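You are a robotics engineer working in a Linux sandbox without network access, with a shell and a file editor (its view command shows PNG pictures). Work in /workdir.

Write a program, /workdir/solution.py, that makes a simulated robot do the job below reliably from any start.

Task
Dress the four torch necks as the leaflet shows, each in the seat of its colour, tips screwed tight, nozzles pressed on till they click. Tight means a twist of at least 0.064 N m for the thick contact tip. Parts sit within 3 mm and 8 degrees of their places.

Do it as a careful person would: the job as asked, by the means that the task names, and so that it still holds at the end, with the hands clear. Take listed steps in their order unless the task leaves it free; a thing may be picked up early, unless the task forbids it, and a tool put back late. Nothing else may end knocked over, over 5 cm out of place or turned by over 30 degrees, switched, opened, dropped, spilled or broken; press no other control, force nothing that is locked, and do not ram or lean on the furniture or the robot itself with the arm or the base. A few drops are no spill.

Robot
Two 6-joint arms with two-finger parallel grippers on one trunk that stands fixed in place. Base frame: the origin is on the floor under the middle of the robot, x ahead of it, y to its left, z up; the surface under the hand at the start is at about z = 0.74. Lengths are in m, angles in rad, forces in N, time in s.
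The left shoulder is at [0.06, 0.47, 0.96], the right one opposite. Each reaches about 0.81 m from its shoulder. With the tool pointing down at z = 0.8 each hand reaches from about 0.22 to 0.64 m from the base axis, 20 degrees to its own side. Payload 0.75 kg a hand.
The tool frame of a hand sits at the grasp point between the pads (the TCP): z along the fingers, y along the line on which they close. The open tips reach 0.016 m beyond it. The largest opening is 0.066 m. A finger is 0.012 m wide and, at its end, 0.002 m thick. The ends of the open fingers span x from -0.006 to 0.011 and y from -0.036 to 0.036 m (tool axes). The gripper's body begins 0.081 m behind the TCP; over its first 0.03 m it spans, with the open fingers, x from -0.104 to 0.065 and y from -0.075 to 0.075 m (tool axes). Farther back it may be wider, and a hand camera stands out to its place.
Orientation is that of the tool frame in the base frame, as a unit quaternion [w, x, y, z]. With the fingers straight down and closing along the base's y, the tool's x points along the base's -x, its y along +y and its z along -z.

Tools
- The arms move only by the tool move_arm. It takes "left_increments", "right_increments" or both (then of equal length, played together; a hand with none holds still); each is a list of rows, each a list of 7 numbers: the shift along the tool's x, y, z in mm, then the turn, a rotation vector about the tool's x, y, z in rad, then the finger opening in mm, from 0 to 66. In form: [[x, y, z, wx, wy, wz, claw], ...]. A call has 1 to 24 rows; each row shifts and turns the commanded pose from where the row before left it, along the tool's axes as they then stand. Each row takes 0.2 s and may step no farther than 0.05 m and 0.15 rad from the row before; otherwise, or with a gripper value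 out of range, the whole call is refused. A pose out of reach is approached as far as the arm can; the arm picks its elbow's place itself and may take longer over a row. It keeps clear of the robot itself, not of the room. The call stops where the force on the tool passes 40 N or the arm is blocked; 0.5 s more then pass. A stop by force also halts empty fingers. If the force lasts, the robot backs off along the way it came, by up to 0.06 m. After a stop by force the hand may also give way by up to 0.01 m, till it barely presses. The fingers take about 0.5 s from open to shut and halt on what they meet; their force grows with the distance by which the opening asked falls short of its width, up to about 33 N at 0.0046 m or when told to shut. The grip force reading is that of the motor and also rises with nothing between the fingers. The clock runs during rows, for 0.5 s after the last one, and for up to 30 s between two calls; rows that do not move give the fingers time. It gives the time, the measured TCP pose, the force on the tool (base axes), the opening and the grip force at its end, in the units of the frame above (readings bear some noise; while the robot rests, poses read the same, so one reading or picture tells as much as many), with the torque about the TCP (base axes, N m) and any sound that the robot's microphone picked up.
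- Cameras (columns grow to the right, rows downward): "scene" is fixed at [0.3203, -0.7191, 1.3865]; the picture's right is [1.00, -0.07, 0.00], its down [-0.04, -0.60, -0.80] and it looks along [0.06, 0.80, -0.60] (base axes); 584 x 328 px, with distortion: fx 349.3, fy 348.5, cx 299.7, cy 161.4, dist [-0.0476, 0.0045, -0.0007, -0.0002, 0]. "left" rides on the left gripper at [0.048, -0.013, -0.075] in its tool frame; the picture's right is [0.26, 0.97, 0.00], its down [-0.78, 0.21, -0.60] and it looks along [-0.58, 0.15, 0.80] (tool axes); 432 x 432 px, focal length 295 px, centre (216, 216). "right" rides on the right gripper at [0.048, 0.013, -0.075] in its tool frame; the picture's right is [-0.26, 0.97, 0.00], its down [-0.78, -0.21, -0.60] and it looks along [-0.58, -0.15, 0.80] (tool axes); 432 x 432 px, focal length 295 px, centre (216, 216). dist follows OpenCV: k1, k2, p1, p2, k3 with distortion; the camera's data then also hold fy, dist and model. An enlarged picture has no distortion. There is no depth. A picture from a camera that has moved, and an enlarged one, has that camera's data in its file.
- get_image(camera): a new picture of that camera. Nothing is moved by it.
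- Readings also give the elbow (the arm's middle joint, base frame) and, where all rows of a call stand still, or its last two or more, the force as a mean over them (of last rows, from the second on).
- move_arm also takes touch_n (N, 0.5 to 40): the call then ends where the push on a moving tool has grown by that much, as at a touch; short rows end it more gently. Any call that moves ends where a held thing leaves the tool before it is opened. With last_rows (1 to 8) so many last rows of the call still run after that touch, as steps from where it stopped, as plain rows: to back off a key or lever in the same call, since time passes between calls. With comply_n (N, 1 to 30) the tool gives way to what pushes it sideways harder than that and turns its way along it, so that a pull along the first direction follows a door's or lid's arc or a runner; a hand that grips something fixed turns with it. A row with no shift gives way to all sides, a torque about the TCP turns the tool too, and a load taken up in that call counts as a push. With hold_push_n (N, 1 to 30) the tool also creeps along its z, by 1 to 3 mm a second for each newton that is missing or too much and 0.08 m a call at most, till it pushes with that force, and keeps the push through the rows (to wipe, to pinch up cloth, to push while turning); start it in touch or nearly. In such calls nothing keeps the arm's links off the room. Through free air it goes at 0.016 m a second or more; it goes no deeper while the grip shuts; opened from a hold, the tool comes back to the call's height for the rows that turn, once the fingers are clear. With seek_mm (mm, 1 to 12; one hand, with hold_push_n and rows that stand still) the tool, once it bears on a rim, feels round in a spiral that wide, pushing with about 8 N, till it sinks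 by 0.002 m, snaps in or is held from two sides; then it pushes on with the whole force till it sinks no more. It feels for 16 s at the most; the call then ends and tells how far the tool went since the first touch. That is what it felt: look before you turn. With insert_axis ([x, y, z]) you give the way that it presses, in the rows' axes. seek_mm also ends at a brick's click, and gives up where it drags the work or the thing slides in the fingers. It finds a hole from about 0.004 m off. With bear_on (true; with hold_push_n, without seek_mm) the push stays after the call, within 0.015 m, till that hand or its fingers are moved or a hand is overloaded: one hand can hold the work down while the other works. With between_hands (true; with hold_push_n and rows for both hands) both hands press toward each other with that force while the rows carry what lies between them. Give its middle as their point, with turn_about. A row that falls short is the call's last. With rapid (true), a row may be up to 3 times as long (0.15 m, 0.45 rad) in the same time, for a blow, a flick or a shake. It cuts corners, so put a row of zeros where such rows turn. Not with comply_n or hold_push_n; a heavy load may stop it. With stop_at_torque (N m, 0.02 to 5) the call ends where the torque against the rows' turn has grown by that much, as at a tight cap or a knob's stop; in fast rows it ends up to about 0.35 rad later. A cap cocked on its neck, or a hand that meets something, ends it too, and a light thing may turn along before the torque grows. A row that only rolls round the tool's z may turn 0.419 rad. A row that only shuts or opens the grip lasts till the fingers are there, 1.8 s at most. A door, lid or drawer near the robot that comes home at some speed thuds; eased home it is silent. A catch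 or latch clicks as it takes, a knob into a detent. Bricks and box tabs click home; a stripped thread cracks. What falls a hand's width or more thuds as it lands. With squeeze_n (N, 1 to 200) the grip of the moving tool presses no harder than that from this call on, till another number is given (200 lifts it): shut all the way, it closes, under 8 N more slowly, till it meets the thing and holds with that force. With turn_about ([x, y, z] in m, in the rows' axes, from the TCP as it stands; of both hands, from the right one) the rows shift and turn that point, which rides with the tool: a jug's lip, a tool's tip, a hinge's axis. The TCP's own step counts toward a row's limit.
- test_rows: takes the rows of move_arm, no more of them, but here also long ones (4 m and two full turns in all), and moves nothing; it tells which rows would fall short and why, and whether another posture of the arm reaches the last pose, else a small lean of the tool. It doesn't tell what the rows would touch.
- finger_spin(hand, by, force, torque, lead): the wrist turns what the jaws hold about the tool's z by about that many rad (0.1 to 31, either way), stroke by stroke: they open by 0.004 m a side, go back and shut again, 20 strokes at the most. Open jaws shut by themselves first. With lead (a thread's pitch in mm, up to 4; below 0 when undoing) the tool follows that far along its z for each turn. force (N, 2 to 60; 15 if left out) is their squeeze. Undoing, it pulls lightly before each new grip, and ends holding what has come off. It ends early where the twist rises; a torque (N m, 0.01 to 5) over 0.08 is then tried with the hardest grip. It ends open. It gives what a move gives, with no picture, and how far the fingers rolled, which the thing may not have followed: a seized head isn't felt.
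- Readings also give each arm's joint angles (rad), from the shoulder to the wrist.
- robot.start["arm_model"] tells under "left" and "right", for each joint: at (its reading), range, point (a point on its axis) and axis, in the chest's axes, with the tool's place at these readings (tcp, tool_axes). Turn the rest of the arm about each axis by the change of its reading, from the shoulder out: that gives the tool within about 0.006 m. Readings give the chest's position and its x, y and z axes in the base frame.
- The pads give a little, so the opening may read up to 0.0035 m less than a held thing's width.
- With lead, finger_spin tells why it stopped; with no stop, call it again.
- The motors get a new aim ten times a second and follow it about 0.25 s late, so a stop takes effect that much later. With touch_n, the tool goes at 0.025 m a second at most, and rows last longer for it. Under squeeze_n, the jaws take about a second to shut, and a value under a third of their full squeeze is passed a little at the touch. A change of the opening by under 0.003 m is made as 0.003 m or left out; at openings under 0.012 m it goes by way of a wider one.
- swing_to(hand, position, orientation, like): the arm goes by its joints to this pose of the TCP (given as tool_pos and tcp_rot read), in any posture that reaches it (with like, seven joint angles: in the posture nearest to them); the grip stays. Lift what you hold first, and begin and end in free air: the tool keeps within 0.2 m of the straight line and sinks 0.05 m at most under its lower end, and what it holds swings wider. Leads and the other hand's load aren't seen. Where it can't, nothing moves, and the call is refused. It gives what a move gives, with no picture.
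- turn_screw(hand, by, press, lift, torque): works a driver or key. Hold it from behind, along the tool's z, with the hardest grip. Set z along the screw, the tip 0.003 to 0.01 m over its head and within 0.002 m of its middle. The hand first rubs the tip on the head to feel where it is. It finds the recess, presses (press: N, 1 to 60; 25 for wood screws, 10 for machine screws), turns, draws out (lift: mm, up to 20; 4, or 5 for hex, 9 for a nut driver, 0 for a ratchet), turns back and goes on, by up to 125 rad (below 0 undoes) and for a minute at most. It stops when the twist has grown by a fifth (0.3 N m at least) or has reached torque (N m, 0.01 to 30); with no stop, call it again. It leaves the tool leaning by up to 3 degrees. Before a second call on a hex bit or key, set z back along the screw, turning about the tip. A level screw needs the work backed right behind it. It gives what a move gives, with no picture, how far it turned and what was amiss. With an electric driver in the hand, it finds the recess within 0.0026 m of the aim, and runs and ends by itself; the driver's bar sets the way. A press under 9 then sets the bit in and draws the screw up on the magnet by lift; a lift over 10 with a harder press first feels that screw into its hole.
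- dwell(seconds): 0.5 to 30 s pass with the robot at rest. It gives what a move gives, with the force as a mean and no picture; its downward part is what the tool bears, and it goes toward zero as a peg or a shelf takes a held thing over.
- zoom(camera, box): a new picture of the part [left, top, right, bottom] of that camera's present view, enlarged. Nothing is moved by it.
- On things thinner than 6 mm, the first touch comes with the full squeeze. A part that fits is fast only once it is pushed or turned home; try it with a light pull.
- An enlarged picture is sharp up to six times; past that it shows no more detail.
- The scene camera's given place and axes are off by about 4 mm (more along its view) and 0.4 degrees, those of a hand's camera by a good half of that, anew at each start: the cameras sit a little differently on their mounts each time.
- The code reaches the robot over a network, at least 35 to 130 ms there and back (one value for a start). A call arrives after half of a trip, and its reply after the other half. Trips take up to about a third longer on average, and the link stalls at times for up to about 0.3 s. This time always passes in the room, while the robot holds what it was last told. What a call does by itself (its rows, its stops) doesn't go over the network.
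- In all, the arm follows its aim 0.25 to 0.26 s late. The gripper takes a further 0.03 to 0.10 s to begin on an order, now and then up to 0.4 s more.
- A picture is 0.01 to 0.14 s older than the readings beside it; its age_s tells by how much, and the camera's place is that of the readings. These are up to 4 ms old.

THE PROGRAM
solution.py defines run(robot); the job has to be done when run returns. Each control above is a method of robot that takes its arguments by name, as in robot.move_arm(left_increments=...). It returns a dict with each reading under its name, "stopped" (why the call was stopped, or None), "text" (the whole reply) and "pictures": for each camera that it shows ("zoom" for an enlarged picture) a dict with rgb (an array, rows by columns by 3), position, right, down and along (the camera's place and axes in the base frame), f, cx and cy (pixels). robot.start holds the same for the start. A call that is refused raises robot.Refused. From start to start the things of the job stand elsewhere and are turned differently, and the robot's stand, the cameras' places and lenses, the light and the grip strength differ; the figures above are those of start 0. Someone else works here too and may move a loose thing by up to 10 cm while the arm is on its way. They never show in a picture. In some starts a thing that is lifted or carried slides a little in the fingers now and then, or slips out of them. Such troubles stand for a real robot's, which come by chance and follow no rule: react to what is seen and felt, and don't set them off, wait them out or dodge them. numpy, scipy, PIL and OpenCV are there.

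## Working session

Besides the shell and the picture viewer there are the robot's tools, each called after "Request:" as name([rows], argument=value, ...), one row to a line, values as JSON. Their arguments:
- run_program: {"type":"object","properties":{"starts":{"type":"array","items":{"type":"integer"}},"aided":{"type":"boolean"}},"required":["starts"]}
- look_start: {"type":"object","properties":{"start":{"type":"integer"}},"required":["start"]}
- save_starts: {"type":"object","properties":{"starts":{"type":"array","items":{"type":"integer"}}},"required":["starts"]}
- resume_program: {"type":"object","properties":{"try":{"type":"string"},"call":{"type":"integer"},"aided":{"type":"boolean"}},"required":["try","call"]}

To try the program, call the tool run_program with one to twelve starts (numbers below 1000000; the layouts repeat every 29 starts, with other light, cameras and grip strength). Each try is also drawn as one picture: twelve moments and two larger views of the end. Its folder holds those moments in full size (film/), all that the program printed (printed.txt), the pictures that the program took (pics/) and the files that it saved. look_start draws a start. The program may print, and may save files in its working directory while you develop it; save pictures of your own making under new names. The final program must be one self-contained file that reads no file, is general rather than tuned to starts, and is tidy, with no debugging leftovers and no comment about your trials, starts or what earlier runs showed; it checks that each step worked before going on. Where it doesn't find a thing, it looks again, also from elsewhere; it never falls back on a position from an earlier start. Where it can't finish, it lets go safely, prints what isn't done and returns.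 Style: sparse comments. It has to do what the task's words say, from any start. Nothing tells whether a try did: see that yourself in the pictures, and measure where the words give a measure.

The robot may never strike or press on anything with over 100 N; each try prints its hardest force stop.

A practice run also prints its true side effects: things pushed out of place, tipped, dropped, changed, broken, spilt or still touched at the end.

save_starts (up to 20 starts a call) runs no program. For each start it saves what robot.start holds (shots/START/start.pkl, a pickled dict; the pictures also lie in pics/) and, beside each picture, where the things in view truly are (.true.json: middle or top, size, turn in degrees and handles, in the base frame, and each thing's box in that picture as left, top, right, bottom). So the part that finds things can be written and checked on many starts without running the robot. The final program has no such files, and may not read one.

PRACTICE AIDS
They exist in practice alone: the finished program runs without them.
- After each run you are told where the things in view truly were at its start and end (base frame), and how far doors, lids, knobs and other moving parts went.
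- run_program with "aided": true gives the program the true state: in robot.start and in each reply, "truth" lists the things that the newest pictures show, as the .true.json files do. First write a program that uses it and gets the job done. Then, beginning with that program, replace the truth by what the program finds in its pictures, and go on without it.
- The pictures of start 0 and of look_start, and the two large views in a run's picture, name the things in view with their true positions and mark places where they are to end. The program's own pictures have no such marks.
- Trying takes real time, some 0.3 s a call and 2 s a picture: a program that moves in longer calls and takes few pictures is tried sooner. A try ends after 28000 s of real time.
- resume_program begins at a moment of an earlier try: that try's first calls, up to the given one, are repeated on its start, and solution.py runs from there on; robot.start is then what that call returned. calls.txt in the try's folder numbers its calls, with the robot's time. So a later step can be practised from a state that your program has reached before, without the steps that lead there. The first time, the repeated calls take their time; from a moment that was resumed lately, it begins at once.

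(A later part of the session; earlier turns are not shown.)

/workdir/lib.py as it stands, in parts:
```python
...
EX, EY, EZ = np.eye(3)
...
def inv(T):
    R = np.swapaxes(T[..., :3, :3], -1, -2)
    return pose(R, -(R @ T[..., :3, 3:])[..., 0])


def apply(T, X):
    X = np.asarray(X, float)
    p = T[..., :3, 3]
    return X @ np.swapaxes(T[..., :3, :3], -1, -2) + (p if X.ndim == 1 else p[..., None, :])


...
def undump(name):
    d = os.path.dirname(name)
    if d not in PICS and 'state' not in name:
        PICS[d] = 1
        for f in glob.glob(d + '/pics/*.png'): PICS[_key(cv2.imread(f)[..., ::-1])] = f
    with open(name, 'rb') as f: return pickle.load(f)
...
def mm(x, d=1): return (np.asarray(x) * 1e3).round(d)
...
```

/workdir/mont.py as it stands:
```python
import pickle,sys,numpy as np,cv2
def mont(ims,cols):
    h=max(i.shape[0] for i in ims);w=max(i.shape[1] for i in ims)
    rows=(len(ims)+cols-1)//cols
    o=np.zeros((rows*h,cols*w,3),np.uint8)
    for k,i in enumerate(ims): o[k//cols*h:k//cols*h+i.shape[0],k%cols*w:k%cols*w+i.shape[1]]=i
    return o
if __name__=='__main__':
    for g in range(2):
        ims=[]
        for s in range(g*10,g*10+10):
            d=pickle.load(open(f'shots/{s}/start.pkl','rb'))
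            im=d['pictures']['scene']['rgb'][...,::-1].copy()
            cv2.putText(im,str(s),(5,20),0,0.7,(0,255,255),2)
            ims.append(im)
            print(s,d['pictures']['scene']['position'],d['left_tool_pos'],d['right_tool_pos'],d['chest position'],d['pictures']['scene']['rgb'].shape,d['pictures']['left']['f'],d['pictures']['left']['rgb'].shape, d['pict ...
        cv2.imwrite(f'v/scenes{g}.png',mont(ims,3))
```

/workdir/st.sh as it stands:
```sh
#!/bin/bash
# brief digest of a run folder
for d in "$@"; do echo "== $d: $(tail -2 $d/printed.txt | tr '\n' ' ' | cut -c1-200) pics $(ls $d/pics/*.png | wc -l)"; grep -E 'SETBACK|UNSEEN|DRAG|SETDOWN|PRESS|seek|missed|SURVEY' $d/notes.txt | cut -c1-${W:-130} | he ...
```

```bash
cd /workdir && cat src/parts.py src/bench.py; sed -n 1,177p src/shapes.py
```

```text
def fit_shape(shape, sights, place, spread, reaches, extra=None):
    """Fits place(x) to the part's edges. A sight is a view, its camera's pose and a test for hidden points.

    Reaches are in mm. Gives the pose, the share of edge points found where expected, and their number.
    """
    x, share, count = np.zeros(len(spread)), 0, 0
    for reach in reaches:
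        found, T, count = [], place(x), 0
        for view, camera, hidden in sights:
            eye = camera[:3, 3]
            pixel = np.linalg.norm(apply(T, shape.length / 2 * EZ) - eye) / view.f[0]
            E = shape.edges(apply(inv(T), eye), max(0.001, 1.5 * pixel))
            if extra:
                E = np.vstack([E, extra(apply(inv(T), eye))])
            W = moved(T, E)
            seen = view.free(view.project(W[:, :3], camera), hidden is None)
            if hidden:
                seen &= ~hidden(W[:, :3], eye)
            i, uv, n = view.find_edges(W[seen], max(1.5, 1e-3 * reach / pixel), camera, False)
            found.append((view, camera, E[seen][i, :3], uv, n, max(0.6 * pixel, 2e-4, 3e-4 * reach) / pixel))
            count += seen.sum()
        if sum(len(f[2]) for f in found) < 8:
            return T, 0, count

        def residuals(y):
            P = place(y)
            return np.concatenate([((v.project(apply(P, X), c) - uv) * n).sum(1) / s for v, c, X, uv, n, s in found])
        x, r, _ = solve(residuals, x, spread, 0, 1, 3)
        share = (np.abs(r) < 1.3).sum() / count
    return place(x), share, count


def fit_on_table(shape, T, sights, reaches=(4, 2, 1, 0.5), rolled=True):
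    """Fits a part's place and turn, with its height and lean kept; a lying one is tried from several starts."""
    middle, upright = apply(T, shape.length / 2 * EZ), abs(T[2, 2]) > 0.8
    pivot = apply(T, 0.056 * EZ) if shape is NOZZLE else middle

    def fit(along, aside, yaw):
        def place(x):
            return pose(rz(yaw + x[2]), pivot + (x[0], x[1], 0) + along * T[:3, 2] + aside * np.cross(EZ, T[:3, 2])) @ shifted(T, -pivot)
        return fit_shape(shape, sights, place, [0.006, 0.006, 1e-6 if upright else 0.3], reaches)
    starts = [(0, 0, 0), (-0.006, 0, 0), (0.006, 0, 0), (0, 0, -0.2), (0, 0, 0.2), (0, 0, -0.4), (0, 0, 0.4)]
    starts += [(0, aside, 0) for aside in (-0.006, 0.006, -0.012, 0.012)] * rolled
    return max((fit(*start) for start in starts[:1 if upright else None]), key=lambda f: f[1])


def foot_edges(eye):
    """The outline of a neck's foot, a box with rounded edges."""
    E = box_outline((-0.0059, -0.0079, 0.001), (0.0059, 0.0079, 0.019), eye, WARM, (18, 22, 20))
    E = E[E[:, 2] < 0.0185]
    out = np.cross(E[:, 3:6], E[:, :3] - eye)
    E[:, 6:9] = out / np.linalg.norm(out, axis=1)[:, None] * np.sign((out * E[:, 6:9]).sum(1))[:, None]
    E[:, :3] += 0.001 * E[:, 6:9]
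    return E[~behind_post(E[:, :3], eye, (0, 0), 0.0146, 0.0196, 0.027)]


def fit_in_hand(shape, T, views, reaches, spread=0.004, extra=None):
    """Fits a held part's pose in the tool frame; the pads keep it near their middle plane."""
    sights = [(v, v.arm.mount, lambda X, eye, v=v: behind_fingers(X, eye, v.opening)) for v in views]
    pivot = apply(T, np.clip(apply(inv(T), 0.008 * EZ)[2], 0, shape.length) * EZ)
    across = unit(np.cross(T[:3, 2], EY))

    def place(x):
        R = rot(x[3] * EY) @ rot(x[4] * across) @ rot(x[5] * T[:3, 2])
        return pose(p=pivot + x[:3]) @ pose(R) @ shifted(T, -pivot)
    return fit_shape(shape, sights, place, [spread, 0.001, spread, 25 * spread, 0.04, 0.2 if extra else 1e-6], reaches, extra)


class Stack:
    """The upper end of a neck with what is on it, to be fitted as one."""

    length = 0.24

    def __init__(self, parts):
        self.parts = [(t.shape, pose(p=LEVELS[t.shape][2] * EZ)) for t in parts]

    def edges(self, eye, pitch):
        E = []
        for shape, T in self.parts:
            own = moved(T, shape.edges(eye - T[:3, 3], pitch))
            hidden = [other.covers(P, own[:, :3], eye) for other, P in self.parts if other is not shape]
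            E.append(own[~np.any(hidden + [own[:, 2] < 0.078], 0)])
        return np.vstack(E)


class Socket:
    """The mouth of an empty seat and its label, in the frame of a neck that stands in it."""

    length = 2 * FOOT

    @staticmethod
    def edges(eye, pitch):
        mouth, label = FOOT * EZ, LABELS[0] - SEATS[0] + FOOT * EZ
        return np.vstack([rect_edge(mouth, 0.0075, 0.0097, DARK, 14, 16), rect_edge(label, 0.0076, 0.0201, DARK, 6, 16),
                          rect_edge(label, 0.0057, 0.0182, BRIGHT, 6, 16)])


def fit_shifted(shape, T, sights, spread, reaches=(3, 1.5, 0.8, 0.5)):
    return fit_shape(shape, sights, lambda x: shifted(T, x), spread, reaches)


def find_foot(T, view):
    """Turns a held neck about its length until its foot matches the picture."""
    def match(P):
        E = moved(P, foot_edges(apply(inv(P), view.arm.mount[:3, 3])))
        i, uv, n = view.find_edges(E, 5, view.arm.mount, False)
        return np.exp(-((view.project(E[i, :3], view.arm.mount) - uv) * n).sum(1) ** 2 / 18).sum() / len(E)
    return max(T @ pose(rz(np.arange(0, np.pi, 0.07))), key=match)


def sight(world, view, skip=()):
    """A view with its camera's pose and a test for the points of the world that it cannot show."""
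    tool, held = view.T @ inv(view.arm.mount), view.arm.held

    def hidden(X, eye):
        out = world.hidden(X, eye, skip) | behind_fingers(apply(inv(tool), X), apply(inv(tool), eye), view.opening)
        return out | held.shape.covers(tool @ held.T, X, eye) if held else out
    return view, view.T, hidden


def fixture_costs(view):
    """Model points of the yellow tip rest and of the labels, each with a map of the distance to its colour."""
    r, g, b = np.moveaxis(view.rgb, -1, 0)
    top = view.rgb.max(-1) + 10
    yellow = (np.minimum(r, g) - b) / top > 0.4
    label = ((b - r) / top > 0.25) | (((r - g) / top > 0.4) & ((g - b) / top < 0.12)) | ((g - np.maximum(r, b)) / top > 0.18)
    rest = [(-0.115 + x, y, TIP_REST[1, 2]) for x in (-0.01, 0.01) for y in np.linspace(-0.09, 0.09, 14)]
    labels = [c + (x, y, 0) for c in LABELS for x in (-0.003, 0.003) for y in (-0.014, 0, 0.014)]
    around = [c + (x, y, 0) for c in LABELS for x, y in ((0.018, 0.015), (0.018, -0.015), (0, 0.036))]
    out = []
    for X, mask in ((rest, yellow), (labels, label), (around, ~(label | yellow))):
        d = np.minimum(cv2.distanceTransform((~mask).astype(np.uint8), cv2.DIST_L2, 3), 12)
        d[view.blocked > 0] = 7
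        out.append((np.array(X), d))
    return out


def mismatch(view, costs, R, p):
    """The mean colour distance, in pixels, for each of many moves of the fixtures."""
    total = 0
    for X, d in costs:
        uv = view.project(np.einsum("kij,nj->kni", R, X) + p[:, None])
        total = total + np.where(view.free(uv, False), view.sample(d, uv), 7).sum(1)
    return total / sum(len(X) for X, _ in costs)


def search_fixtures(view):
    """The pose of the fixtures in the frame of the view, and the mismatch."""
    costs, best = fixture_costs(view), (None, np.inf)
    centre = view.on_plane(np.array([[view.w / 2, view.h / 2.5]]), TABLE)[0] * (1, 1, 0)
    grid = np.arange(-0.36, 0.361, 0.009)
    p = centre + np.stack(np.meshgrid(grid, grid, [0]), -1).reshape(-1, 3)
    for yaw in np.arange(-0.6, 0.61, 0.06):
        c = mismatch(view, costs, np.broadcast_to(rz(yaw), (len(p), 3, 3)), p)
        if c.min() < best[1]:
            best = pose(rz(yaw), p[c.argmin()]), c.min()
    return best


def turn_to_fixtures(view, span):
    """Turns the camera until the colours of the fixtures lie where the model has them."""
    costs, eye, w = fixture_costs(view), view.T[:3, 3], np.zeros(3)
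    for span, n in ((span, 15), (span / 7, 7)):
        g = np.linspace(-span, span, n)
        W = w + np.stack(np.meshgrid(g, g, g), -1).reshape(-1, 3)
        R = Rotation.from_rotvec(W).as_matrix()
        w = W[(mismatch(view, costs, R, eye - R @ eye) + 15 * (W ** 2).sum(1)).argmin()]
    view.T = pose(rot(-w) @ view.T[:3, :3], eye)


def fit_fixtures(view, hidden, reaches, spread):
    """Fits the camera's pose to the fixtures' edges; gives the information, or None where the fit is poor."""
    start, x = view.T, np.zeros(6)
    E = fixture_edges(start[:3, 3])
    E = E[~hidden(E[:, :3], start[:3, 3])]
    for reach in reaches:
        i, uv, n = view.find_edges(E, reach, nudged(start, x))
        if len(i) < 40:
            return None
        x, r, H = solve(lambda y: ((view.project(E[i, :3], nudged(start, y)) - uv) * n).sum(1),
                        x, spread, 0, max(0.5, reach / 3), 3)
    view.quality = (np.abs(r) < 0.7).sum(), np.mean(np.abs(r) < 0.7)
    if view.quality[0] < 60 or view.quality[1] < 0.55:
        return None
    view.T = nudged(start, x)
    return H


# The world frame has the base's heights, its origin under the middle of the rail and y along the rail.
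TABLE = 0.74
RAIL_TOP = 0.7715
RAIL = np.array([(-0.035, -0.145, TABLE), (0.035, 0.145, RAIL_TOP)])
TIP_REST = np.array([(-0.1289, -0.0949, TABLE), (-0.1011, 0.0949, 0.7516)])
HOLDER = np.array([(-0.1997, 0.2176, TABLE), (0.0797, 0.2725, 0.7628)])
RAIL_LUGS = np.array([(-0.012, -0.167, TABLE), (0.012, 0.167, 0.749)])
NEIGHBOURS = [np.array([(-0.3, -1, TABLE), (0.6, -0.44, 0.88)]), np.array([(-0.3, 0.46, TABLE), (0.6, 1, 0.85)])]
WORK_AREA = np.array([(-0.279, -0.357), (0.29, 0.42)])
LEAFLET_WIDTH = 0.42
POCKETS = np.array([(0.07 * i - 0.165, 0.245, 0.7436) for i in range(4)])
SEATS = np.array([(0, 0.072 * (1.5 - i), RAIL_TOP) for i in range(4)])
LABELS = SEATS + (-0.0254, 0, 0.0006)
FOOT = 0.0197


def fixture_edges(eye):
    E = [box_outline(*TIP_REST, eye, COLOURED, (6, 24, 3)), box_outline(*HOLDER, eye, DARK, (24, 6, 3), False),
         rect_edge((0, 0, RAIL_TOP), *RAIL[1, :2], ANY, 8, 20)]
    for i in range(4):
        E += [rect_edge(LABELS[i], 0.0076, 0.0201, DARK, 3, 7), rect_edge(LABELS[i], 0.0057, 0.0182, BRIGHT, 3, 7),
              rect_edge(SEATS[i], 0.0075, 0.0097, DARK, 4, 4),
              circle_edge(np.array((-0.115, 0.048 * (1.5 - i), TIP_REST[1, 2])), 0.004, DARK, 10)]
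    return np.vstack(E)


class Shape:
    """A body of revolution about z, with the origin at its lower end. Sizes are given in mm.

    profile: corners (r, z, look of the face that follows), round the section with the body on the left;
    posts: cylinders (r, z0, z1) that enclose it; marks: circles (r, z, outward r, outward z, look) on its faces.
    """

    def __init__(self, name, profile, posts, marks=()):
        self.name = name
        self.corners = 1e-3 * np.array([p[:2] for p in profile], float)
        self.looks = [p[2] for p in profile]
        self.posts = 1e-3 * np.array(posts, float)
        self.marks = marks
        self.radius, self.length = self.corners.max(0)
        d = np.roll(self.corners, -1, 0) - self.corners
        self.normals = np.column_stack([d[:, 1], -d[:, 0]]) / np.linalg.norm(d, axis=1)[:, None]
        section = np.zeros((int(self.length * 1e4) + 12, int(self.radius * 1e4) + 12), np.uint8)
        cv2.fillPoly(section, [np.round(self.corners * 1e4 + (0, 5)).astype(np.int32)], 1)
        self.section = cv2.erode(section, np.ones((5, 5), np.uint8))
        self.shell = np.vstack([circle_edge(z * EZ, r, 0, 12)[:, :3] for r, z0, z1 in self.posts
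                                for z in np.linspace(z0, z1, int((z1 - z0) / 0.009) + 2)])

    def distance(self, P):
        rho, z = np.hypot(P[..., 0], P[..., 1]), P[..., 2]
        out = np.inf
        for r, z0, z1 in self.posts:
            a, b = rho - r, np.maximum(z0 - z, z - z1)
            out = np.minimum(out, np.hypot(np.maximum(a, 0), np.maximum(b, 0)) + np.minimum(np.maximum(a, b), 0))
        return out

    def covers(self, T, X, eye):
        P, e = apply(inv(T), X), apply(inv(T), eye)
        return np.any([behind_post(P, e, (0, 0), r + 0.0006, z0, z1) for r, z0, z1 in self.posts], 0)

    def hides(self, X, eye):
        d = eye - X
        steps = np.arange(0.001, np.hypot(self.length, 2 * self.radius), 0.001)
        P = X[:, None] + steps[:, None] * (d / np.linalg.norm(d, axis=1)[:, None])[:, None]
        rows = np.clip(P[..., 2] * 1e4 + 5, 0, len(self.section) - 1).astype(int)
        cols = np.minimum(np.hypot(P[..., 0], P[..., 1]) * 1e4, self.section.shape[1] - 1).astype(int)
        return self.section[rows, cols].any(1)

    def edges(self, eye, pitch):
        """The outline and the marks as seen from eye, in the body's frame."""
        E, far, side = [np.zeros((0, 10))], max(np.hypot(eye[0], eye[1]), 1e-6), np.arctan2(eye[1], eye[0])

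        def ring(r, z, out, look):
            C = circle_edge(z * EZ, r, look, max(8, int(2 * np.pi * r / pitch)))
            radial = C[:, 6:9].copy()
            C[:, 6:9] = out[0] * radial + out[1] * EZ
            return C, lambda n: ((n[0] * radial + n[1] * EZ) * (eye - C[:, :3])).sum(1) > 0

        for k, ((r, z), n, look) in enumerate(zip(self.corners, self.normals, self.looks)):
            (r1, z1), before = self.corners[(k + 1) % len(self.corners)], self.normals[k - 1]
            if look is not None and n[0] > 0.5 and z1 - z > 0.003:
                c = (r - (eye[2] - z) * n[1] / n[0]) / far
                for a in (side - np.arccos(c), side + np.arccos(c)) if abs(c) < 0.97 else ():
                    e = rz(a)[:, 0]
                    E.append(line_edge(r * e + z * EZ, r1 * e + z1 * EZ, e, look, int((z1 - z) / pitch) + 1))
            if look is not None and r > 0.002 and before[0] * n[1] - before[1] * n[0] > 0.3:
                C, facing = ring(r, z, before + n, look)
                E.append(C[facing(before) != facing(n)])
        for r, z, dr, dz, look in self.marks:
            C, facing = ring(1e-3 * r, 1e-3 * z, (dr, dz), look)
            E.append(C[facing((abs(dz), abs(dr)))])
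        E = np.vstack(E)
        return E[~self.hides(E[:, :3], eye)]


NECK = Shape("neck", [(0, 0, None), (7, 0, None), (7, 19.9, None), (14, 19.9, ANY), (14, 26.9, ANY), (12, 29, ANY),
                      (12, 79, None), (14, 79, ANY), (14, 85, ANY), (10.5, 85, WARM), (10.5, 110.5, WARM),
                      (9, 112, WARM), (6.72, 112, WARM), (6.72, 133, WARM), (5.7, 134, WARM), (0, 134, None)],
             [(11, 0, 20), (14, 20, 28), (12, 28, 79), (14, 79, 85), (10.5, 85, 112), (6.8, 112, 134)],
             [(10.5, 85.1, 0, -1, WARM), (5.7, 134, 1, 0, ANY), (4.8, 134, -1, 0, ANY), (14, 26.9, 1, 0, ANY),
              (12, 29.1, 0, -1, COLOURED)])
RING = Shape("ring", [(11.8, 0, WARM), (14.5, 0, WARM), (15, 0.5, WARM), (15, 9.5, WARM), (14.5, 10, WARM),
                      (11.8, 10, None), (11, 9.2, WARM), (11, 0.8, WARM)], [(15, 0, 10)])
DIFFUSER = Shape("diffuser", [(8, 0, ANY), (9.7, 0, ANY), (10.1, 0.4, ANY), (10.1, 18.7, BRIGHT), (9.7, 19.1, BRIGHT),
                              (8, 19.1, None), (7.2, 18.3, BRIGHT), (7.2, 0.8, None)], [(10.1, 0, 19)],
                 [(10.1, 18.75, 1, 0, BRIGHT), (7.4, 18.5, -1, 0, BRIGHT)])
TIP = Shape("tip", [(0, 0, None), (3.15, 0, WARM), (4, 1.6, None), (3.7, 2.2, WARM), (3.7, 8.5, None), (6, 8.5, WARM),
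                    (6, 26.7, WARM), (3.5, 34.5, WARM), (0, 34.5, None)], [(4, 0, 8.5), (6, 8.5, 28), (5, 28, 34.5)])
NOZZLE = Shape("nozzle", [(11.7, 0, None), (14, 0, ANY), (14, 46, WARM), (10, 67, WARM), (7.5, 67, None), (10.9, 46, None),
                          (10.9, 0.8, None)], [(14, 0, 52), (12.4, 52, 67)], [(14, 46, 0, -1, WARM)])


# A finger's cross-sections in the tool frame: z, the range of x, the range of y beyond half the opening.
FINGER = 1e-3 * np.array([(16, -1.6, 8.4, 0, 2.2), (-20, -14, 17, 3.4, 18.5), (-38, -25, 27, 5.2, 27), (-52, -29, 30, 6.5, 28),
                          (-70, -21, 21, 7, 28)])
# Boxes of the right gripper's body: slide, camera, bracket, wrist.
BODY = 1e-3 * np.array([[(-25, -76, -100), (25, 76, -70)], [(25, 0, -92), (62, 27, -68)],
                        [(-105, -26, -130), (-25, 26, -81)], [(-36, -32, -215), (28, 32, -100)]])


def finger_corners(opening, side, sections=FINGER):
    return np.array([(x, side * (opening / 2 + y), z) for z, x0, x1, y0, y1 in sections for x in (x0, x1) for y in (y0, y1)])


def finger_edges(opening):
    E = []
    for s in (-1, 1):
        a, b, c, d, e = 1e-3 * np.array([(8, 0, 16.1), (-1.2, 0, 16.1), (-21.1, 5.4, -40), (8.9, 3.4, 14), (16, 17.5, -20)]) \
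            * (1, s, 1) + (0, s * opening / 2, 0)
        E += [line_edge(a, b, (0, -s, 1), DARK, 8), line_edge(b, c, (-1, -s, 0), DARK, 24),
              line_edge(d, e, (1, 0.3 * s, 0.5), DARK, 18)]
    return np.vstack(E)


def grid(*ranges):
    """Points on the faces of a box, given as (from, to, largest step) for each axis."""
    axes = [np.linspace(a, b, int(np.ceil(abs(b - a) / step)) + 1) for a, b, step in ranges]
    P = np.stack(np.meshgrid(*axes, indexing="ij"), -1)
    skin = np.ones(P.shape[:3], bool)
    skin[1:-1, 1:-1, 1:-1] = False
    return P[skin]


def finger_shell():
    P = []
    for z in 1e-3 * np.array([16, 13, 9, 5, 0, -6, -13, -20, -28, -36, -44, -52, -61]):
        x0, x1, y0, y1 = (np.interp(-z, -FINGER[:, 0], FINGER[:, k]) for k in (1, 2, 3, 4))
        x0, x1 = min(x0, -0.004), max(x1, 0.011)
        step = 0.0052 if z > -0.001 else 0.011
        xs, ys = np.linspace(x0, x1, int((x1 - x0) / step) + 2), np.linspace(y0, y1, int((y1 - y0) / step) + 2)
        P += [(x, y, z) for x in xs for y in ys if x in (x0, x1) or y in (y0, y1)]
    return np.array(P)


FINGER_SHELL = finger_shell()
FINGER_PLANES = ConvexHull(finger_corners(0, 1)).equations
BODY_SHELL = np.vstack([grid(*[(a, b, 0.024 if lo[2] < -0.2 else 0.014) for a, b in zip(lo, hi)]) for lo, hi in BODY])


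def gripper_shell(hand, opening):
    """Points on the gripper in the tool frame, and the room that each is to keep."""
    finger = FINGER_SHELL + opening / 2 * EY
    P = np.vstack([finger, finger * (1, -1, 1), BODY_SHELL * (1, 1 if hand == "right" else -1, 1)])
    return P, np.clip(0.03 * (0.016 - P[:, 2]), 0, 0.003)


def behind_fingers(X, eye, opening, margin=0.0006):
    hidden = np.zeros(len(X), bool)
    for side in (-1, 1):
        a, b = (P * (1, side, 1) - opening / 2 * EY for P in (eye, X))
        start = FINGER_PLANES[:, :3] @ a + FINGER_PLANES[:, 3] - margin
        slope = (b - a) @ FINGER_PLANES[:, :3].T
        t = -start / np.where(np.abs(slope) < 1e-12, 1e-12, slope)
        hidden |= np.where(slope < 0, t, 0).max(1) < np.where(slope >= 0, t, 1).min(1)
    return hidden
```

```bash
cd /workdir && cat t31.py | head -30; N=40 W=150 ./st.sh runs/036_start0
```

```text
import re,sys
exec(open('/workdir/lib.py').read())
a,b=int(sys.argv[2]),int(sys.argv[3])
for l in open(sys.argv[1]+'/moves.txt'):
    m=re.match(r'#(\d+) ([\d.]+) (\w) n(\d+) p \[(.*?)\] q \[(.*?)\] F \[(.*?)\] M \[(.*?)\] op (\S+) (\S+)(.*)',l)
    if not m or not a<=int(m[1])<=b: continue
    q=np.radians([float(x) for x in m[6].split()]); T=fk('left' if m[3]=='l' else 'right',q)
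    print(m[1],m[2],m[3],'n'+m[4],'az %.0f tilt %.0f'%(np.degrees(np.arctan2(T[1,2],T[0,2])),np.degrees(np.arccos(-T[2,2]))),'p',' '.join(m[5].split()),'q',*deg(q),'F',m[7].replace(',',''),'Mz',m[8].split(',')[2],'op',m[9],m[10],re.sub(r"[{}']|squeeze_n|stop_at_",'',m[11])[:60])
== runs/036_start0: Not done: the tip on the white seat, the nozzle on the white seat, the nozzle on the blue seat, the nozzle on the red seat, the nozzle on the green seat cpu 71 calls 1229  pics 245
#75 114 SURVEY [('r', -169, -36), ('r', -209, -110), ('r', -117, 127), ('r', 105, 122), ('d', 69, -134), ('d', -174, 18), ('d', -70, 67), ('d', 118, -
#90 143 SETDOWN tip
#103 167 !! SETBACK the nozzle is not where it was seen < lose refit reach_for take relocate
#121 194 SURVEY [('r', -169, -36), ('r', -209, -110), ('r', -117, 127), ('r', 105, 122), ('d', 69, -134), ('d', -70, 67), ('d', -174, 18), ('d', 118, 
#121 194 DRAG nozzle [119. -23. 754.] left cost 2.4 tilt 49 az -44 op 15 skew 0.0 q [-38  67  46 -13  21  13]
#124 206 !! SETBACK the nozzle has moved < reach_for drag relocate clear_corners persist
#147 236   seek [ -0.4  -0.4 -17.2] F [0.1, 0.0, 0.8]
#297 427   seek [  2.6  -1.1 -17.2] F [-11.5, 7.4, 11.1]
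#302 430   UNSEEN blue neck 0.40/681 proud 0.0 home False
#594 753 !! SETBACK stopped in row 4 (right hand): the held thing left the tool; the commanded pose is now the measured one < send follow sink enter p
#771 1079 !! SETBACK the tip does not go onto the red seat < put next_part persist work run
#827 1126 !! SETBACK stopped in row 3 (right hand): the force on the tool passed its limit at 40 N (the readings are from after the stop); the command
#1023 1534 !! SETBACK stopped in row 4 (left hand): the held thing left the tool; the commanded pose is now the measured one < send follow sink enter 
#1027 1536   UNSEEN tip 0.00/130 proud 0.0 home False
#1030 1540   UNSEEN tip 0.42/186 proud 0.0 home False
#1033 1543   UNSEEN tip 0.26/174 proud 0.0 home False
#1033 1543 !! SETBACK the tip is not where it was seen < lose confirm push_home put next_part
#1051 1570 SURVEY [('t', -21, 174), ('t', -45, 21), ('n', 12, -278), ('n', -97, -267), ('n', 120, -22), ('n', -188, -308)] leaflet [174.  37.]
#1067 1601 SETDOWN tip
#1226 1932 !! SETBACK no tip can be got at < fetch next_part persist work run
#1227 1935 !! SETBACK no tip can be got at < fetch next_part persist work run
#1227 1935 !! SETBACK no tip can be got at < fetch next_part persist work run
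#1227 1935 !! SETBACK no tip can be got at < fetch next_part persist work run
#1227 1935 !! SETBACK no arm can get at it < cheapest fetch next_part persist work
#1227 1935 !! SETBACK no arm can get at it < cheapest fetch next_part persist work
#1227 1935 !! SETBACK no arm can get at it < cheapest fetch next_part persist work
#1227 1935 !! SETBACK no arm can get at it < cheapest fetch next_part persist work
#1227 1935 !! SETBACK no arm can get at it < persist work run run <module>
```

```bash
cd /workdir && awk -F'[# ]' '$2>=575 && $2<=840' runs/036_start0/notes.txt | cut -c1-150 | head -120
```

```text
#577 739   sink [ 0.3 -0.8 -0.6] F [-2.9, -2.1, 6.5] op 0.0106
#580 740   hand tip 0.72/128 [  -0.3   -0.1    2.8   -0.2 -124.3   -5.5] 
#580 740   locate target 0.22/204 [-0.3 -0.9  0.2]
#584 745   sink [-0.5  0.4 -0.6] F [-3.4, -3.0, 5.6] op 0.0106
#587 746   hand tip 0.71/126 [ 0.2 -0.   3.5  0.  31.7 -6.3] 
#587 746   locate target 0.60/218 [-1.   0.3  0.5]
#594 753 !! SETBACK stopped in row 4 (right hand): the held thing left the tool; the commanded pose is now the measured one < send follow sink enter p
#594 753   sink [-0.5  0.  -4.2] F [-0.6, -0.2, -0.3] op 0.0
#594 753   letgo [   0. -108.  877.] err [-0.2  0.3  4.8] op 0.0 clicks 0
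#598 756   locate target 0.77/216 [-1.1  0.1  0.1]
#598 756   confirm tip 0.74/174 proud 5.07 home False
#598 756 SCREW the green seat
#601 760   locate target 0.70/252 [-0.9 -0.2  0.1]
#601 760   confirm tip 0.82/176 proud 5.07 home False
#636 850   locate target 0.70/237 [-1.   0.7  0.6]
#636 850   confirm tip 0.69/160 proud 2.77 home False
#671 939   locate target 0.66/262 [-1.2  1.6  0.5]
#671 939   confirm tip 0.71/136 proud 1.28 home False
#698 1006   locate target 0.64/283 [-1.3  0.5  0.8]
#698 1006   confirm tip 0.64/132 proud 0.5 home False
#699 1008 TAKE tip [-118. -149.  746.] right cost 0.0 tilt 5 az 138 op 19 skew 0.0 q [  42   43   84    7   53 -102]
#702 1016   table tip 0.65/99 [ 0.1 -0.5 15.5]
#708 1023   width 10.6
#709 1023   hand tip 0.95/60 [-1.2  0.1  1.9  1.1 11.8 11.9] 
#709 1023 PUT tip the red seat right az 40 q [ 46  47  97   8 -61  -7]
#714 1031   hand tip 0.73/122 [ -0.2  -0.4   0.8  -1.9   7.7 -18.7] 
#714 1031   locate target 0.82/186 [-0.5  0.5 -0.1]
#723 1040   sink [-0.3 -0.2 -0.5] F [-1.3, -1.9, 5.4] op 0.0106
#726 1041   hand tip 0.57/122 [-0.3 -0.2  0.7 -1.  -0.9 -9.4] 
#726 1041   locate target 0.65/238 [-1.7 -2.1  0.4]
#731 1046   sink [0.4 0.9 2.6] F [-3.3, -3.9, 6.8] op 0.0106
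#734 1047   hand tip 0.78/120 [  0.1   0.2   1.4   0.5 -90.6   8.1] 
#734 1047   locate target 0.86/197 [-0.7  0.6  0. ]
#739 1052   sink [ 0.3  1.1 -0.8] F [-2.6, -4.1, 6.5] op 0.0106
#742 1053   hand tip 0.56/120 [ -0.4  -0.4   1.7  -0.5  22.2 -18.6] 
#742 1053   locate target 0.76/234 [-2.  -0.6  0.2]
#750 1062   sink [0.2 0.8 2.7] F [-4.4, -3.8, 7.0] op 0.0106
#753 1062   hand tip 0.79/112 [ 0.3  0.2 -0.1  0.1 -7.1  3.9] 
#753 1062   locate target 0.83/223 [-1.   0.4  0. ]
#759 1069   sink [ 1.2 -0.7 -0.5] F [-2.7, -3.6, 6.2] op 0.0106
#762 1070   hand tip 0.53/120 [-0.3 -0.2 -0.  -0.2 10.6 -5.2] 
#762 1070   locate target 0.79/236 [-2.9 -2.3  0.4]
#770 1078   sink [0.5 0.7 2.5] F [-3.7, -3.5, 6.2] op 0.0106
#771 1079 !! SETBACK the tip does not go onto the red seat < put next_part persist work run
#771 1079 RECOVER
#772 1079   hand tip 0.76/62 [ -0.1   0.    1.2  -0.  -28.7  -0.6] 
#772 1079 PUT tip the red seat right az 45 q [ 44  44 100  -1 -55   0]
#776 1081   hand tip 0.77/115 [ 0.3  0.2 -1.1  0.1 17.3  3.1] 
#776 1081   locate target 0.77/204 [-0.8  0.5  0.1]
#781 1087   sink [ 1.  -1.2 -0.5] F [-3.9, -4.4, 6.4] op 0.0106
#784 1088   hand tip 0.55/122 [-0.3 -0.1 -0.4 -0.2 30.1 -3.5] 
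#784 1088   locate target 0.70/237 [-2.1 -2.5  0.4]
#793 1097   sink [1.8 1.  2.7] F [-3.2, -3.3, 7.0] op 0.0106
#796 1098   hand tip 0.80/115 [ 0.4  0.3 -0.7  0.5 -1.4  8.4] 
#796 1098   locate target 0.81/215 [-0.9  0.3 -0. ]
#805 1107   sink [ 2.6 -2.8  2.7] F [-3.1, -2.4, 6.4] op 0.0106
#808 1108   hand tip 0.78/115 [-0.   0.   0.1  0.   1.   0.3] 
#808 1108   locate target 0.85/212 [-0.7  0.2  0.1]
#816 1117   sink [0.4 0.3 2.7] F [-3.4, -3.3, 6.6] op 0.0106
#819 1118   hand tip 0.77/115 [ 0.   0.  -0.1  0.1 -2.8  2. ] 
#819 1118   locate target 0.86/219 [-0.6  0.1  0.1]
#827 1126 !! SETBACK stopped in row 3 (right hand): the force on the tool passed its limit at 40 N (the readings are from after the stop); the command
#827 1126   sink [ 4.8 -5.2 -4. ] F [0.2, 0.0, -1.5] op 0.0
#827 1126   letgo [  0. -36. 877.] err [ 4.3 -3.9  4.6] op 0.0 clicks 0
#831 1128   locate target 0.82/177 [-0.5  0.6  0.3]
#831 1128   confirm tip 0.76/168 proud 5.21 home False
#831 1128 SCREW the red seat
#834 1130   locate target 0.88/244 [0.7 1.4 0.3]
#834 1130   confirm tip 0.85/176 proud 5.56 home False
```

```bash
cd /workdir && cat mm.py; ls runs/036_start0/f07[123]*.jpg; python mm.py a 2 0.9 runs/036_start0/f0714_hand.jpg runs/036_start0/f0714_locate.jpg runs/036_start0/f0726_hand.jpg runs/036_start0/f0726_locate.jpg
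```

```text
import sys,cv2,glob
from mont import mont
# usage: mm.py out cols scale files...
out,cols,sc=sys.argv[1],int(sys.argv[2]),float(sys.argv[3]); ims=[]
for p in sys.argv[4:]:
    for f in sorted(glob.glob(p)):
        im=cv2.imread(f)
        n=max(1,round(im.shape[1]/im.shape[0])) if f.endswith('jpg') else 1
        w=im.shape[1]//n
        for k in range(n):
            s=cv2.resize(im[:,k*w:(k+1)*w],None,fx=sc*432/im.shape[0],fy=sc*432/im.shape[0],interpolation=cv2.INTER_AREA)
            cv2.putText(s,f.split('/')[-1][:-4],(3,14),0,0.45,(0,0,255),1); ims.append(s)
cv2.imwrite('v/'+out+'.jpg',mont(ims,cols),[1,88])
runs/036_start0/f0714_hand.jpg
runs/036_start0/f0714_locate.jpg
runs/036_start0/f0726_hand.jpg
runs/036_start0/f0726_locate.jpg
runs/036_start0/f0734_hand.jpg
runs/036_start0/f0734_locate.jpg
```

View /workdir/v/a.jpg

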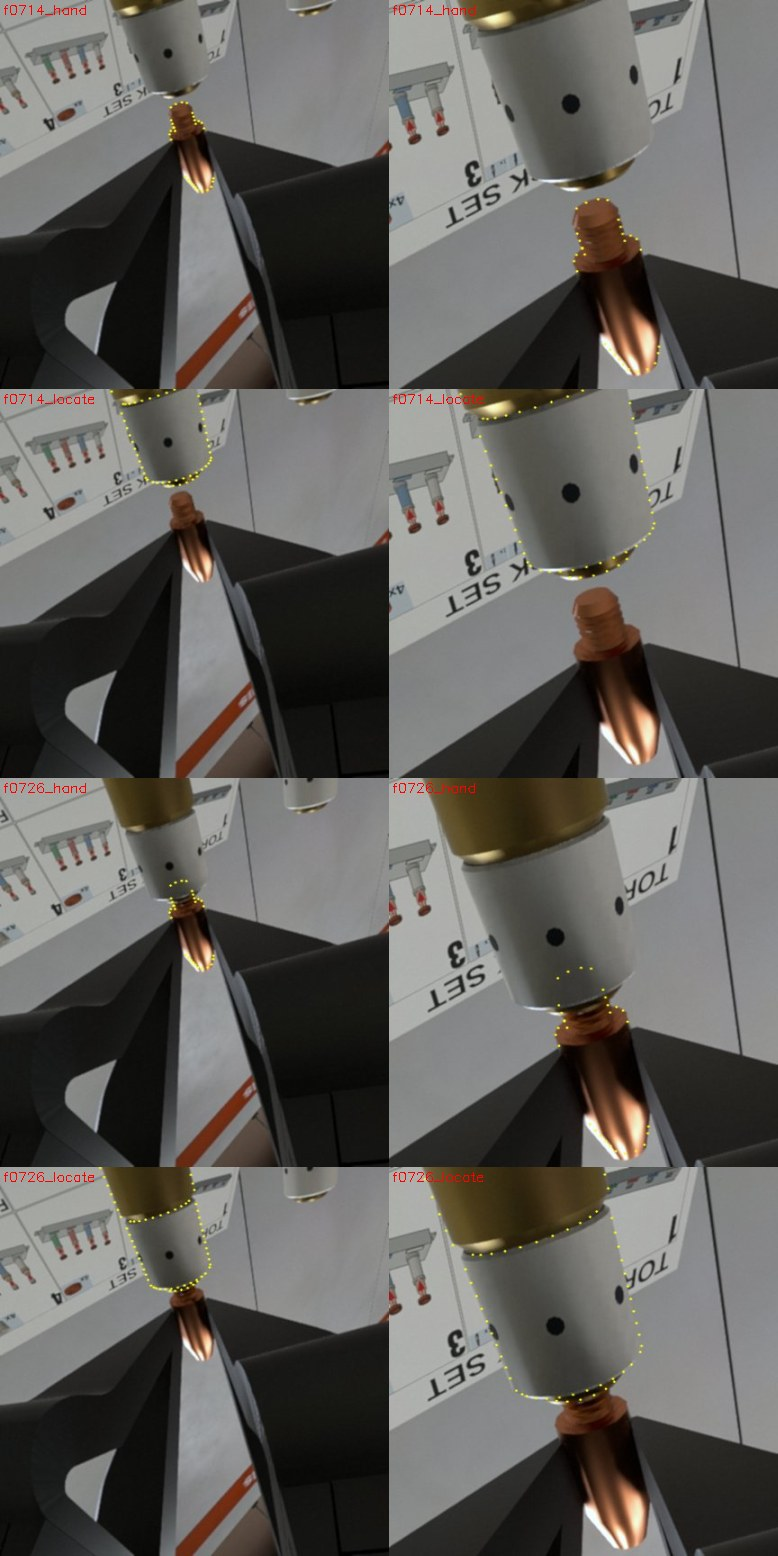

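```bash
cd /workdir && python t31.py runs/036_start0 712 742 | cut -c1-150
```

```text
712 1030.9 r n2 az 39 tilt 96 p -10.2 -45.2 912.8 q 46 45 98 8 -59 -7 F -3.7 -4.4 2.4 Mz  0.07 op 0.0106 33.1   
715 1032.1 r n2 az 39 tilt 96 p -13.2 -43.5 910.2 q 46 45 98 9 -60 -7 F 0.5 0.5 1.8 Mz  0.0 op 0.0106 32.8   
716 1033.0 r n2 az 40 tilt 96 p -12.4 -43.8 908.9 q 46 45 98 8 -60 -6 F -3.9 -4.5 2.7 Mz  0.01 op 0.0106 33.0   
717 1034.0 r n2 az 39 tilt 96 p -11.4 -44. 908.1 q 46 46 98 8 -59 -6 F 0.5 1.2 -2.7 Mz  0.03 op 0.0106 32.8   
718 1035.0 r n2 az 39 tilt 96 p -11.6 -43.8 907.5 q 46 46 98 8 -59 -6 F 2.9 3.7 -4.6 Mz  -0.04 op 0.0106 32.6   
719 1036.0 r n2 az 39 tilt 96 p -11.5 -44.7 907.7 q 46 45 98 8 -59 -6 F 4.2 4.9 -5.1 Mz  0.01 op 0.0106 32.5   
720 1036.9 r n2 az 39 tilt 96 p -11.6 -44.1 911. q 46 45 98 8 -59 -6 F 1.4 1.9 -3.5 Mz  0.01 op 0.0106 32.9   
721 1037.9 r n2 az 39 tilt 96 p -11.2 -44.7 910. q 46 45 98 8 -59 -6 F -1.5 -1.6 2.7 Mz  -0.04 op 0.0106 33.2   
722 1039.0 r n3 az 40 tilt 96 p -12.3 -44.9 904.5 q 46 46 98 7 -60 -6 F -3.1 -2.5 5.0 Mz  -0.03 op 0.0106 33.0   
723 1040.0 r n2 az 39 tilt 96 p -12.3 -45. 904.5 q 46 46 98 8 -60 -6 F -1.3 -1.9 5.4 Mz  0.03 op 0.0106 32.9   
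724 1040.9 r n2 az 39 tilt 96 p -12.2 -46.6 904.9 q 46 46 98 9 -60 -6 F 5.3 4.1 -7.9 Mz  0.04 op 0.0106 33.5   
727 1042.1 r n2 az 39 tilt 97 p -13.1 -48.6 912.3 q 46 45 99 8 -61 -6 F 4.0 4.6 -5.1 Mz  0.0 op 0.0106 32.9   
728 1043.1 r n2 az 39 tilt 97 p -13.4 -47.9 912.3 q 46 45 99 8 -61 -6 F -4.1 -3.4 1.3 Mz  -0.05 op 0.0106 32.8   
729 1044.0 r n2 az 39 tilt 96 p -13.5 -47.6 908.7 q 46 45 99 8 -61 -6 F -0.9 -1.9 1.0 Mz  -0.06 op 0.0106 33.2   
730 1045.2 r n3 az 39 tilt 97 p -14. -47.5 907.5 q 46 46 99 8 -61 -5 F -3.1 -2.4 5.5 Mz  -0.02 op 0.0106 33.1   
731 1046.1 r n2 az 39 tilt 97 p -13.7 -47.3 907.4 q 46 46 98 7 -62 -5 F -3.3 -3.9 6.8 Mz  -0.01 op 0.0106 33.2   
732 1047.1 r n2 az 39 tilt 96 p -13. -48.6 911.3 q 46 45 99 8 -60 -5 F 3.9 3.0 -4.8 Mz  -0.02 op 0.0106 32.9   
735 1048.2 r n2 az 39 tilt 91 p -11.8 -46. 911.1 q 46 42 99 9 -53 -6 F 4.7 3.8 -5.3 Mz  0.03 op 0.0106 32.2   
736 1049.2 r n2 az 39 tilt 92 p -10.7 -45.2 911.1 q 46 43 99 9 -53 -6 F -2.5 -4.3 2.2 Mz  0.04 op 0.0106 33.0   
737 1050.2 r n2 az 39 tilt 91 p -10.9 -44.8 910.6 q 46 43 99 9 -53 -6 F -1.2 -1.8 3.1 Mz  -0.03 op 0.0106 32.4   
738 1051.3 r n3 az 39 tilt 91 p -11.4 -44.3 905.3 q 46 43 98 9 -53 -7 F -2.7 -2.7 4.1 Mz  -0.02 op 0.0106 32.8   
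739 1052.3 r n2 az 39 tilt 91 p -11.1 -44.1 905.2 q 46 44 98 9 -54 -7 F -2.6 -4.1 6.5 Mz  -0.02 op 0.0106 33.3   
740 1053.2 r n2 az 39 tilt 90 p -12.4 -45.1 905.5 q 46 43 99 9 -53 -7 F 5.3 5.2 -7.8 Mz  -0.01 op 0.0106 32.8   
```

```bash
cd /workdir && cat off.py; cat > t40.py <<'E'
exec(open('off.py').read())
import sys
for n in sys.argv[2:]:
    sh,T,vs,w=undump('%s/f%s_hand.pkl'%(sys.argv[1],n)); sh2,B,vs2,w2=undump('%s/f%s_locate.pkl'%(sys.argv[1],n))
    v=vs[-1]; tool=v.T@inv(v.arm.mount); W=tool@T
    print(n,'inhand',mm(T[:3,3]),'axis',T[:3,2].round(3),'tip end',mm(W[:3,3]),'axis',W[:3,2].round(3),'mouth',mm(apply(B,0.134*EZ)),'eye',mm(v.T[:3,3]),'tool',mm(tool[:3,3]))
E
python t40.py runs/036_start0 0714 0726 0734 0742 0753 0762; sed -n 1,184p src/view.py | grep -n "def " 
```

```text
import numpy as np,cv2,pickle,sys
exec(open('/workdir/lib.py').read())
from mont import mont
def facing(v,X,half,hz,res):
    """rectify onto the vertical plane through X that faces the camera"""
    d=X-v.T[:3,3]; U=unit(np.cross(d,EZ))
    us=np.arange(-half,half,res); zs=np.arange(hz[1],hz[0],-res)
    P=X*(1,1,0)+us[None,:,None]*U+zs[:,None,None]*EZ
    im=np.clip(v.sample(v.rgb,v.project(P),cv2.BORDER_CONSTANT),0,255).astype('u1')[...,::-1].copy()
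    for t in np.arange(-np.floor(half/.002),half/.002)*.002:
        k=int(round((t+half)/res)); big=round(t*1000)%10==0; cv2.line(im,(k,0),(k,12 if big else 6),(0,255,255))
        if big: cv2.putText(im,'%d'%round(t*1000),(k-8,24),0,0.35,(0,255,255))
    for t in np.arange(np.ceil(hz[0]/.002),hz[1]/.002)*.002:
        k=int(round((hz[1]-t)/res)); big=round(t*1000)%10==0; cv2.line(im,(0,k),(12 if big else 6,k),(0,255,255))
        if big: cv2.putText(im,'%d'%round(t*1000),(13,k+3),0,0.35,(0,255,255))
    return im
def img(v,s=1): return draw(v,np.zeros((0,10)),s)
def flat(v,X,yaw,hu,hv,res):
    U=rz(yaw)[:,0]; V=rz(yaw)[:,1]
    us=np.arange(-hu,hu,res); vs=np.arange(hv,-hv,-res)
    P=X+us[None,:,None]*U+vs[:,None,None]*V
    im=np.clip(v.sample(v.rgb,v.project(P),cv2.BORDER_CONSTANT),0,255).astype('u1')[...,::-1].copy()
    for t in np.arange(-np.floor(hu/.001),hu/.001)*.001:
        k=int(round((t+hu)/res)); big=round(t*1000)%5==0; cv2.line(im,(k,0),(k,12 if big else 6),(0,255,255))
        if big: cv2.putText(im,'%d'%round(t*1000),(k-8,24),0,0.35,(0,255,255))
    for t in np.arange(-np.floor(hv/.001),hv/.001)*.001:
        k=int(round((hv-t)/res)); big=round(t*1000)%5==0; cv2.line(im,(0,k),(12 if big else 6,k),(0,255,255))
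        if big: cv2.putText(im,'%d'%round(t*1000),(13,k+3),0,0.35,(0,255,255))
    return im
0714 inhand [20.6 -0.3 13. ] axis [-0.994  0.007  0.107] tip end [  1.4 -36.9 891.5] axis [-0.003  0.018  1.   ] mouth [ -0.5 -35.5 885.7] eye [-69.6 -80.8 856.9] tool [-10.3 -46.1 910.8]
0726 inhand [20.3 -0.5 13.6] axis [-0.994  0.016  0.106] tip end [ -0.3 -37.8 884. ] axis [0.005 0.017 1.   ] mouth [ -1.7 -38.1 886.2] eye [-72.6 -81.5 849.8] tool [-12.4 -47.3 903. ]
0734 inhand [20.5 -0.3 15. ] axis [-1.     0.008  0.015] tip end [ -0.4 -38.4 890.8] axis [-0.063 -0.066  0.996] mouth [ -0.7 -35.4 885.8] eye [-73.3 -82.9 855.4] tool [-13.5 -49.4 909.5]
0742 inhand [20.  -0.7 16.7] axis [-0.999  0.027  0.038] tip end [  0.3 -35.9 883.9] axis [0.017 0.036 0.999] mouth [ -2.  -36.6 886. ] eye [-76.5 -83.3 856.9] tool [-12.8 -46.2 903.9]
0753 inhand [20.3 -0.6 16.6] axis [-0.999  0.023  0.03 ] tip end [ -2.5 -37.7 890. ] axis [-0.    -0.007  1.   ] mouth [ -1.  -35.6 885.8] eye [-78.7 -84.2 860.6] tool [-15.7 -48.8 909.7]
0762 inhand [20.  -0.8 16.6] axis [-0.999  0.028  0.041] tip end [ -1.6 -38.2 884.1] axis [0.012 0.025 1.   ] mouth [ -2.9 -38.3 886.2] eye [-78.1 -85.3 856. ] tool [-14.8 -48.8 903.8]
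9:    def __init__(self, pic, gain=None):
22:    def grey_gain(raw):
29:    def project(self, X, T=None):
42:    def rays(self, uv):
49:    def on_plane(self, uv, z):
53:    def depth(self, X):
56:    def sample(self, img, uv, border=cv2.BORDER_REPLICATE):
61:    def covered(self, solids):
73:    def free(self, uv, masked=True):
80:    def find_edges(self, E, reach, T=None, masked=True):
112:def edge_rows(X, tangent, out, kind):
118:def moved(T, E):
123:def line_edge(a, b, out, kind, n):
128:def circle_edge(centre, r, kind, n, way=1):
134:def rect_edge(centre, hx, hy, kind, nx, ny):
140:def box_outline(lo, hi, eye, kind, counts, foot=True):
158:def behind_box(X, eye, lo, hi):
165:def behind_post(X, eye, xy, r, z0, z1):
175:def solve(residuals, x, sigma, x0, scale, steps=4, plain=False):
```

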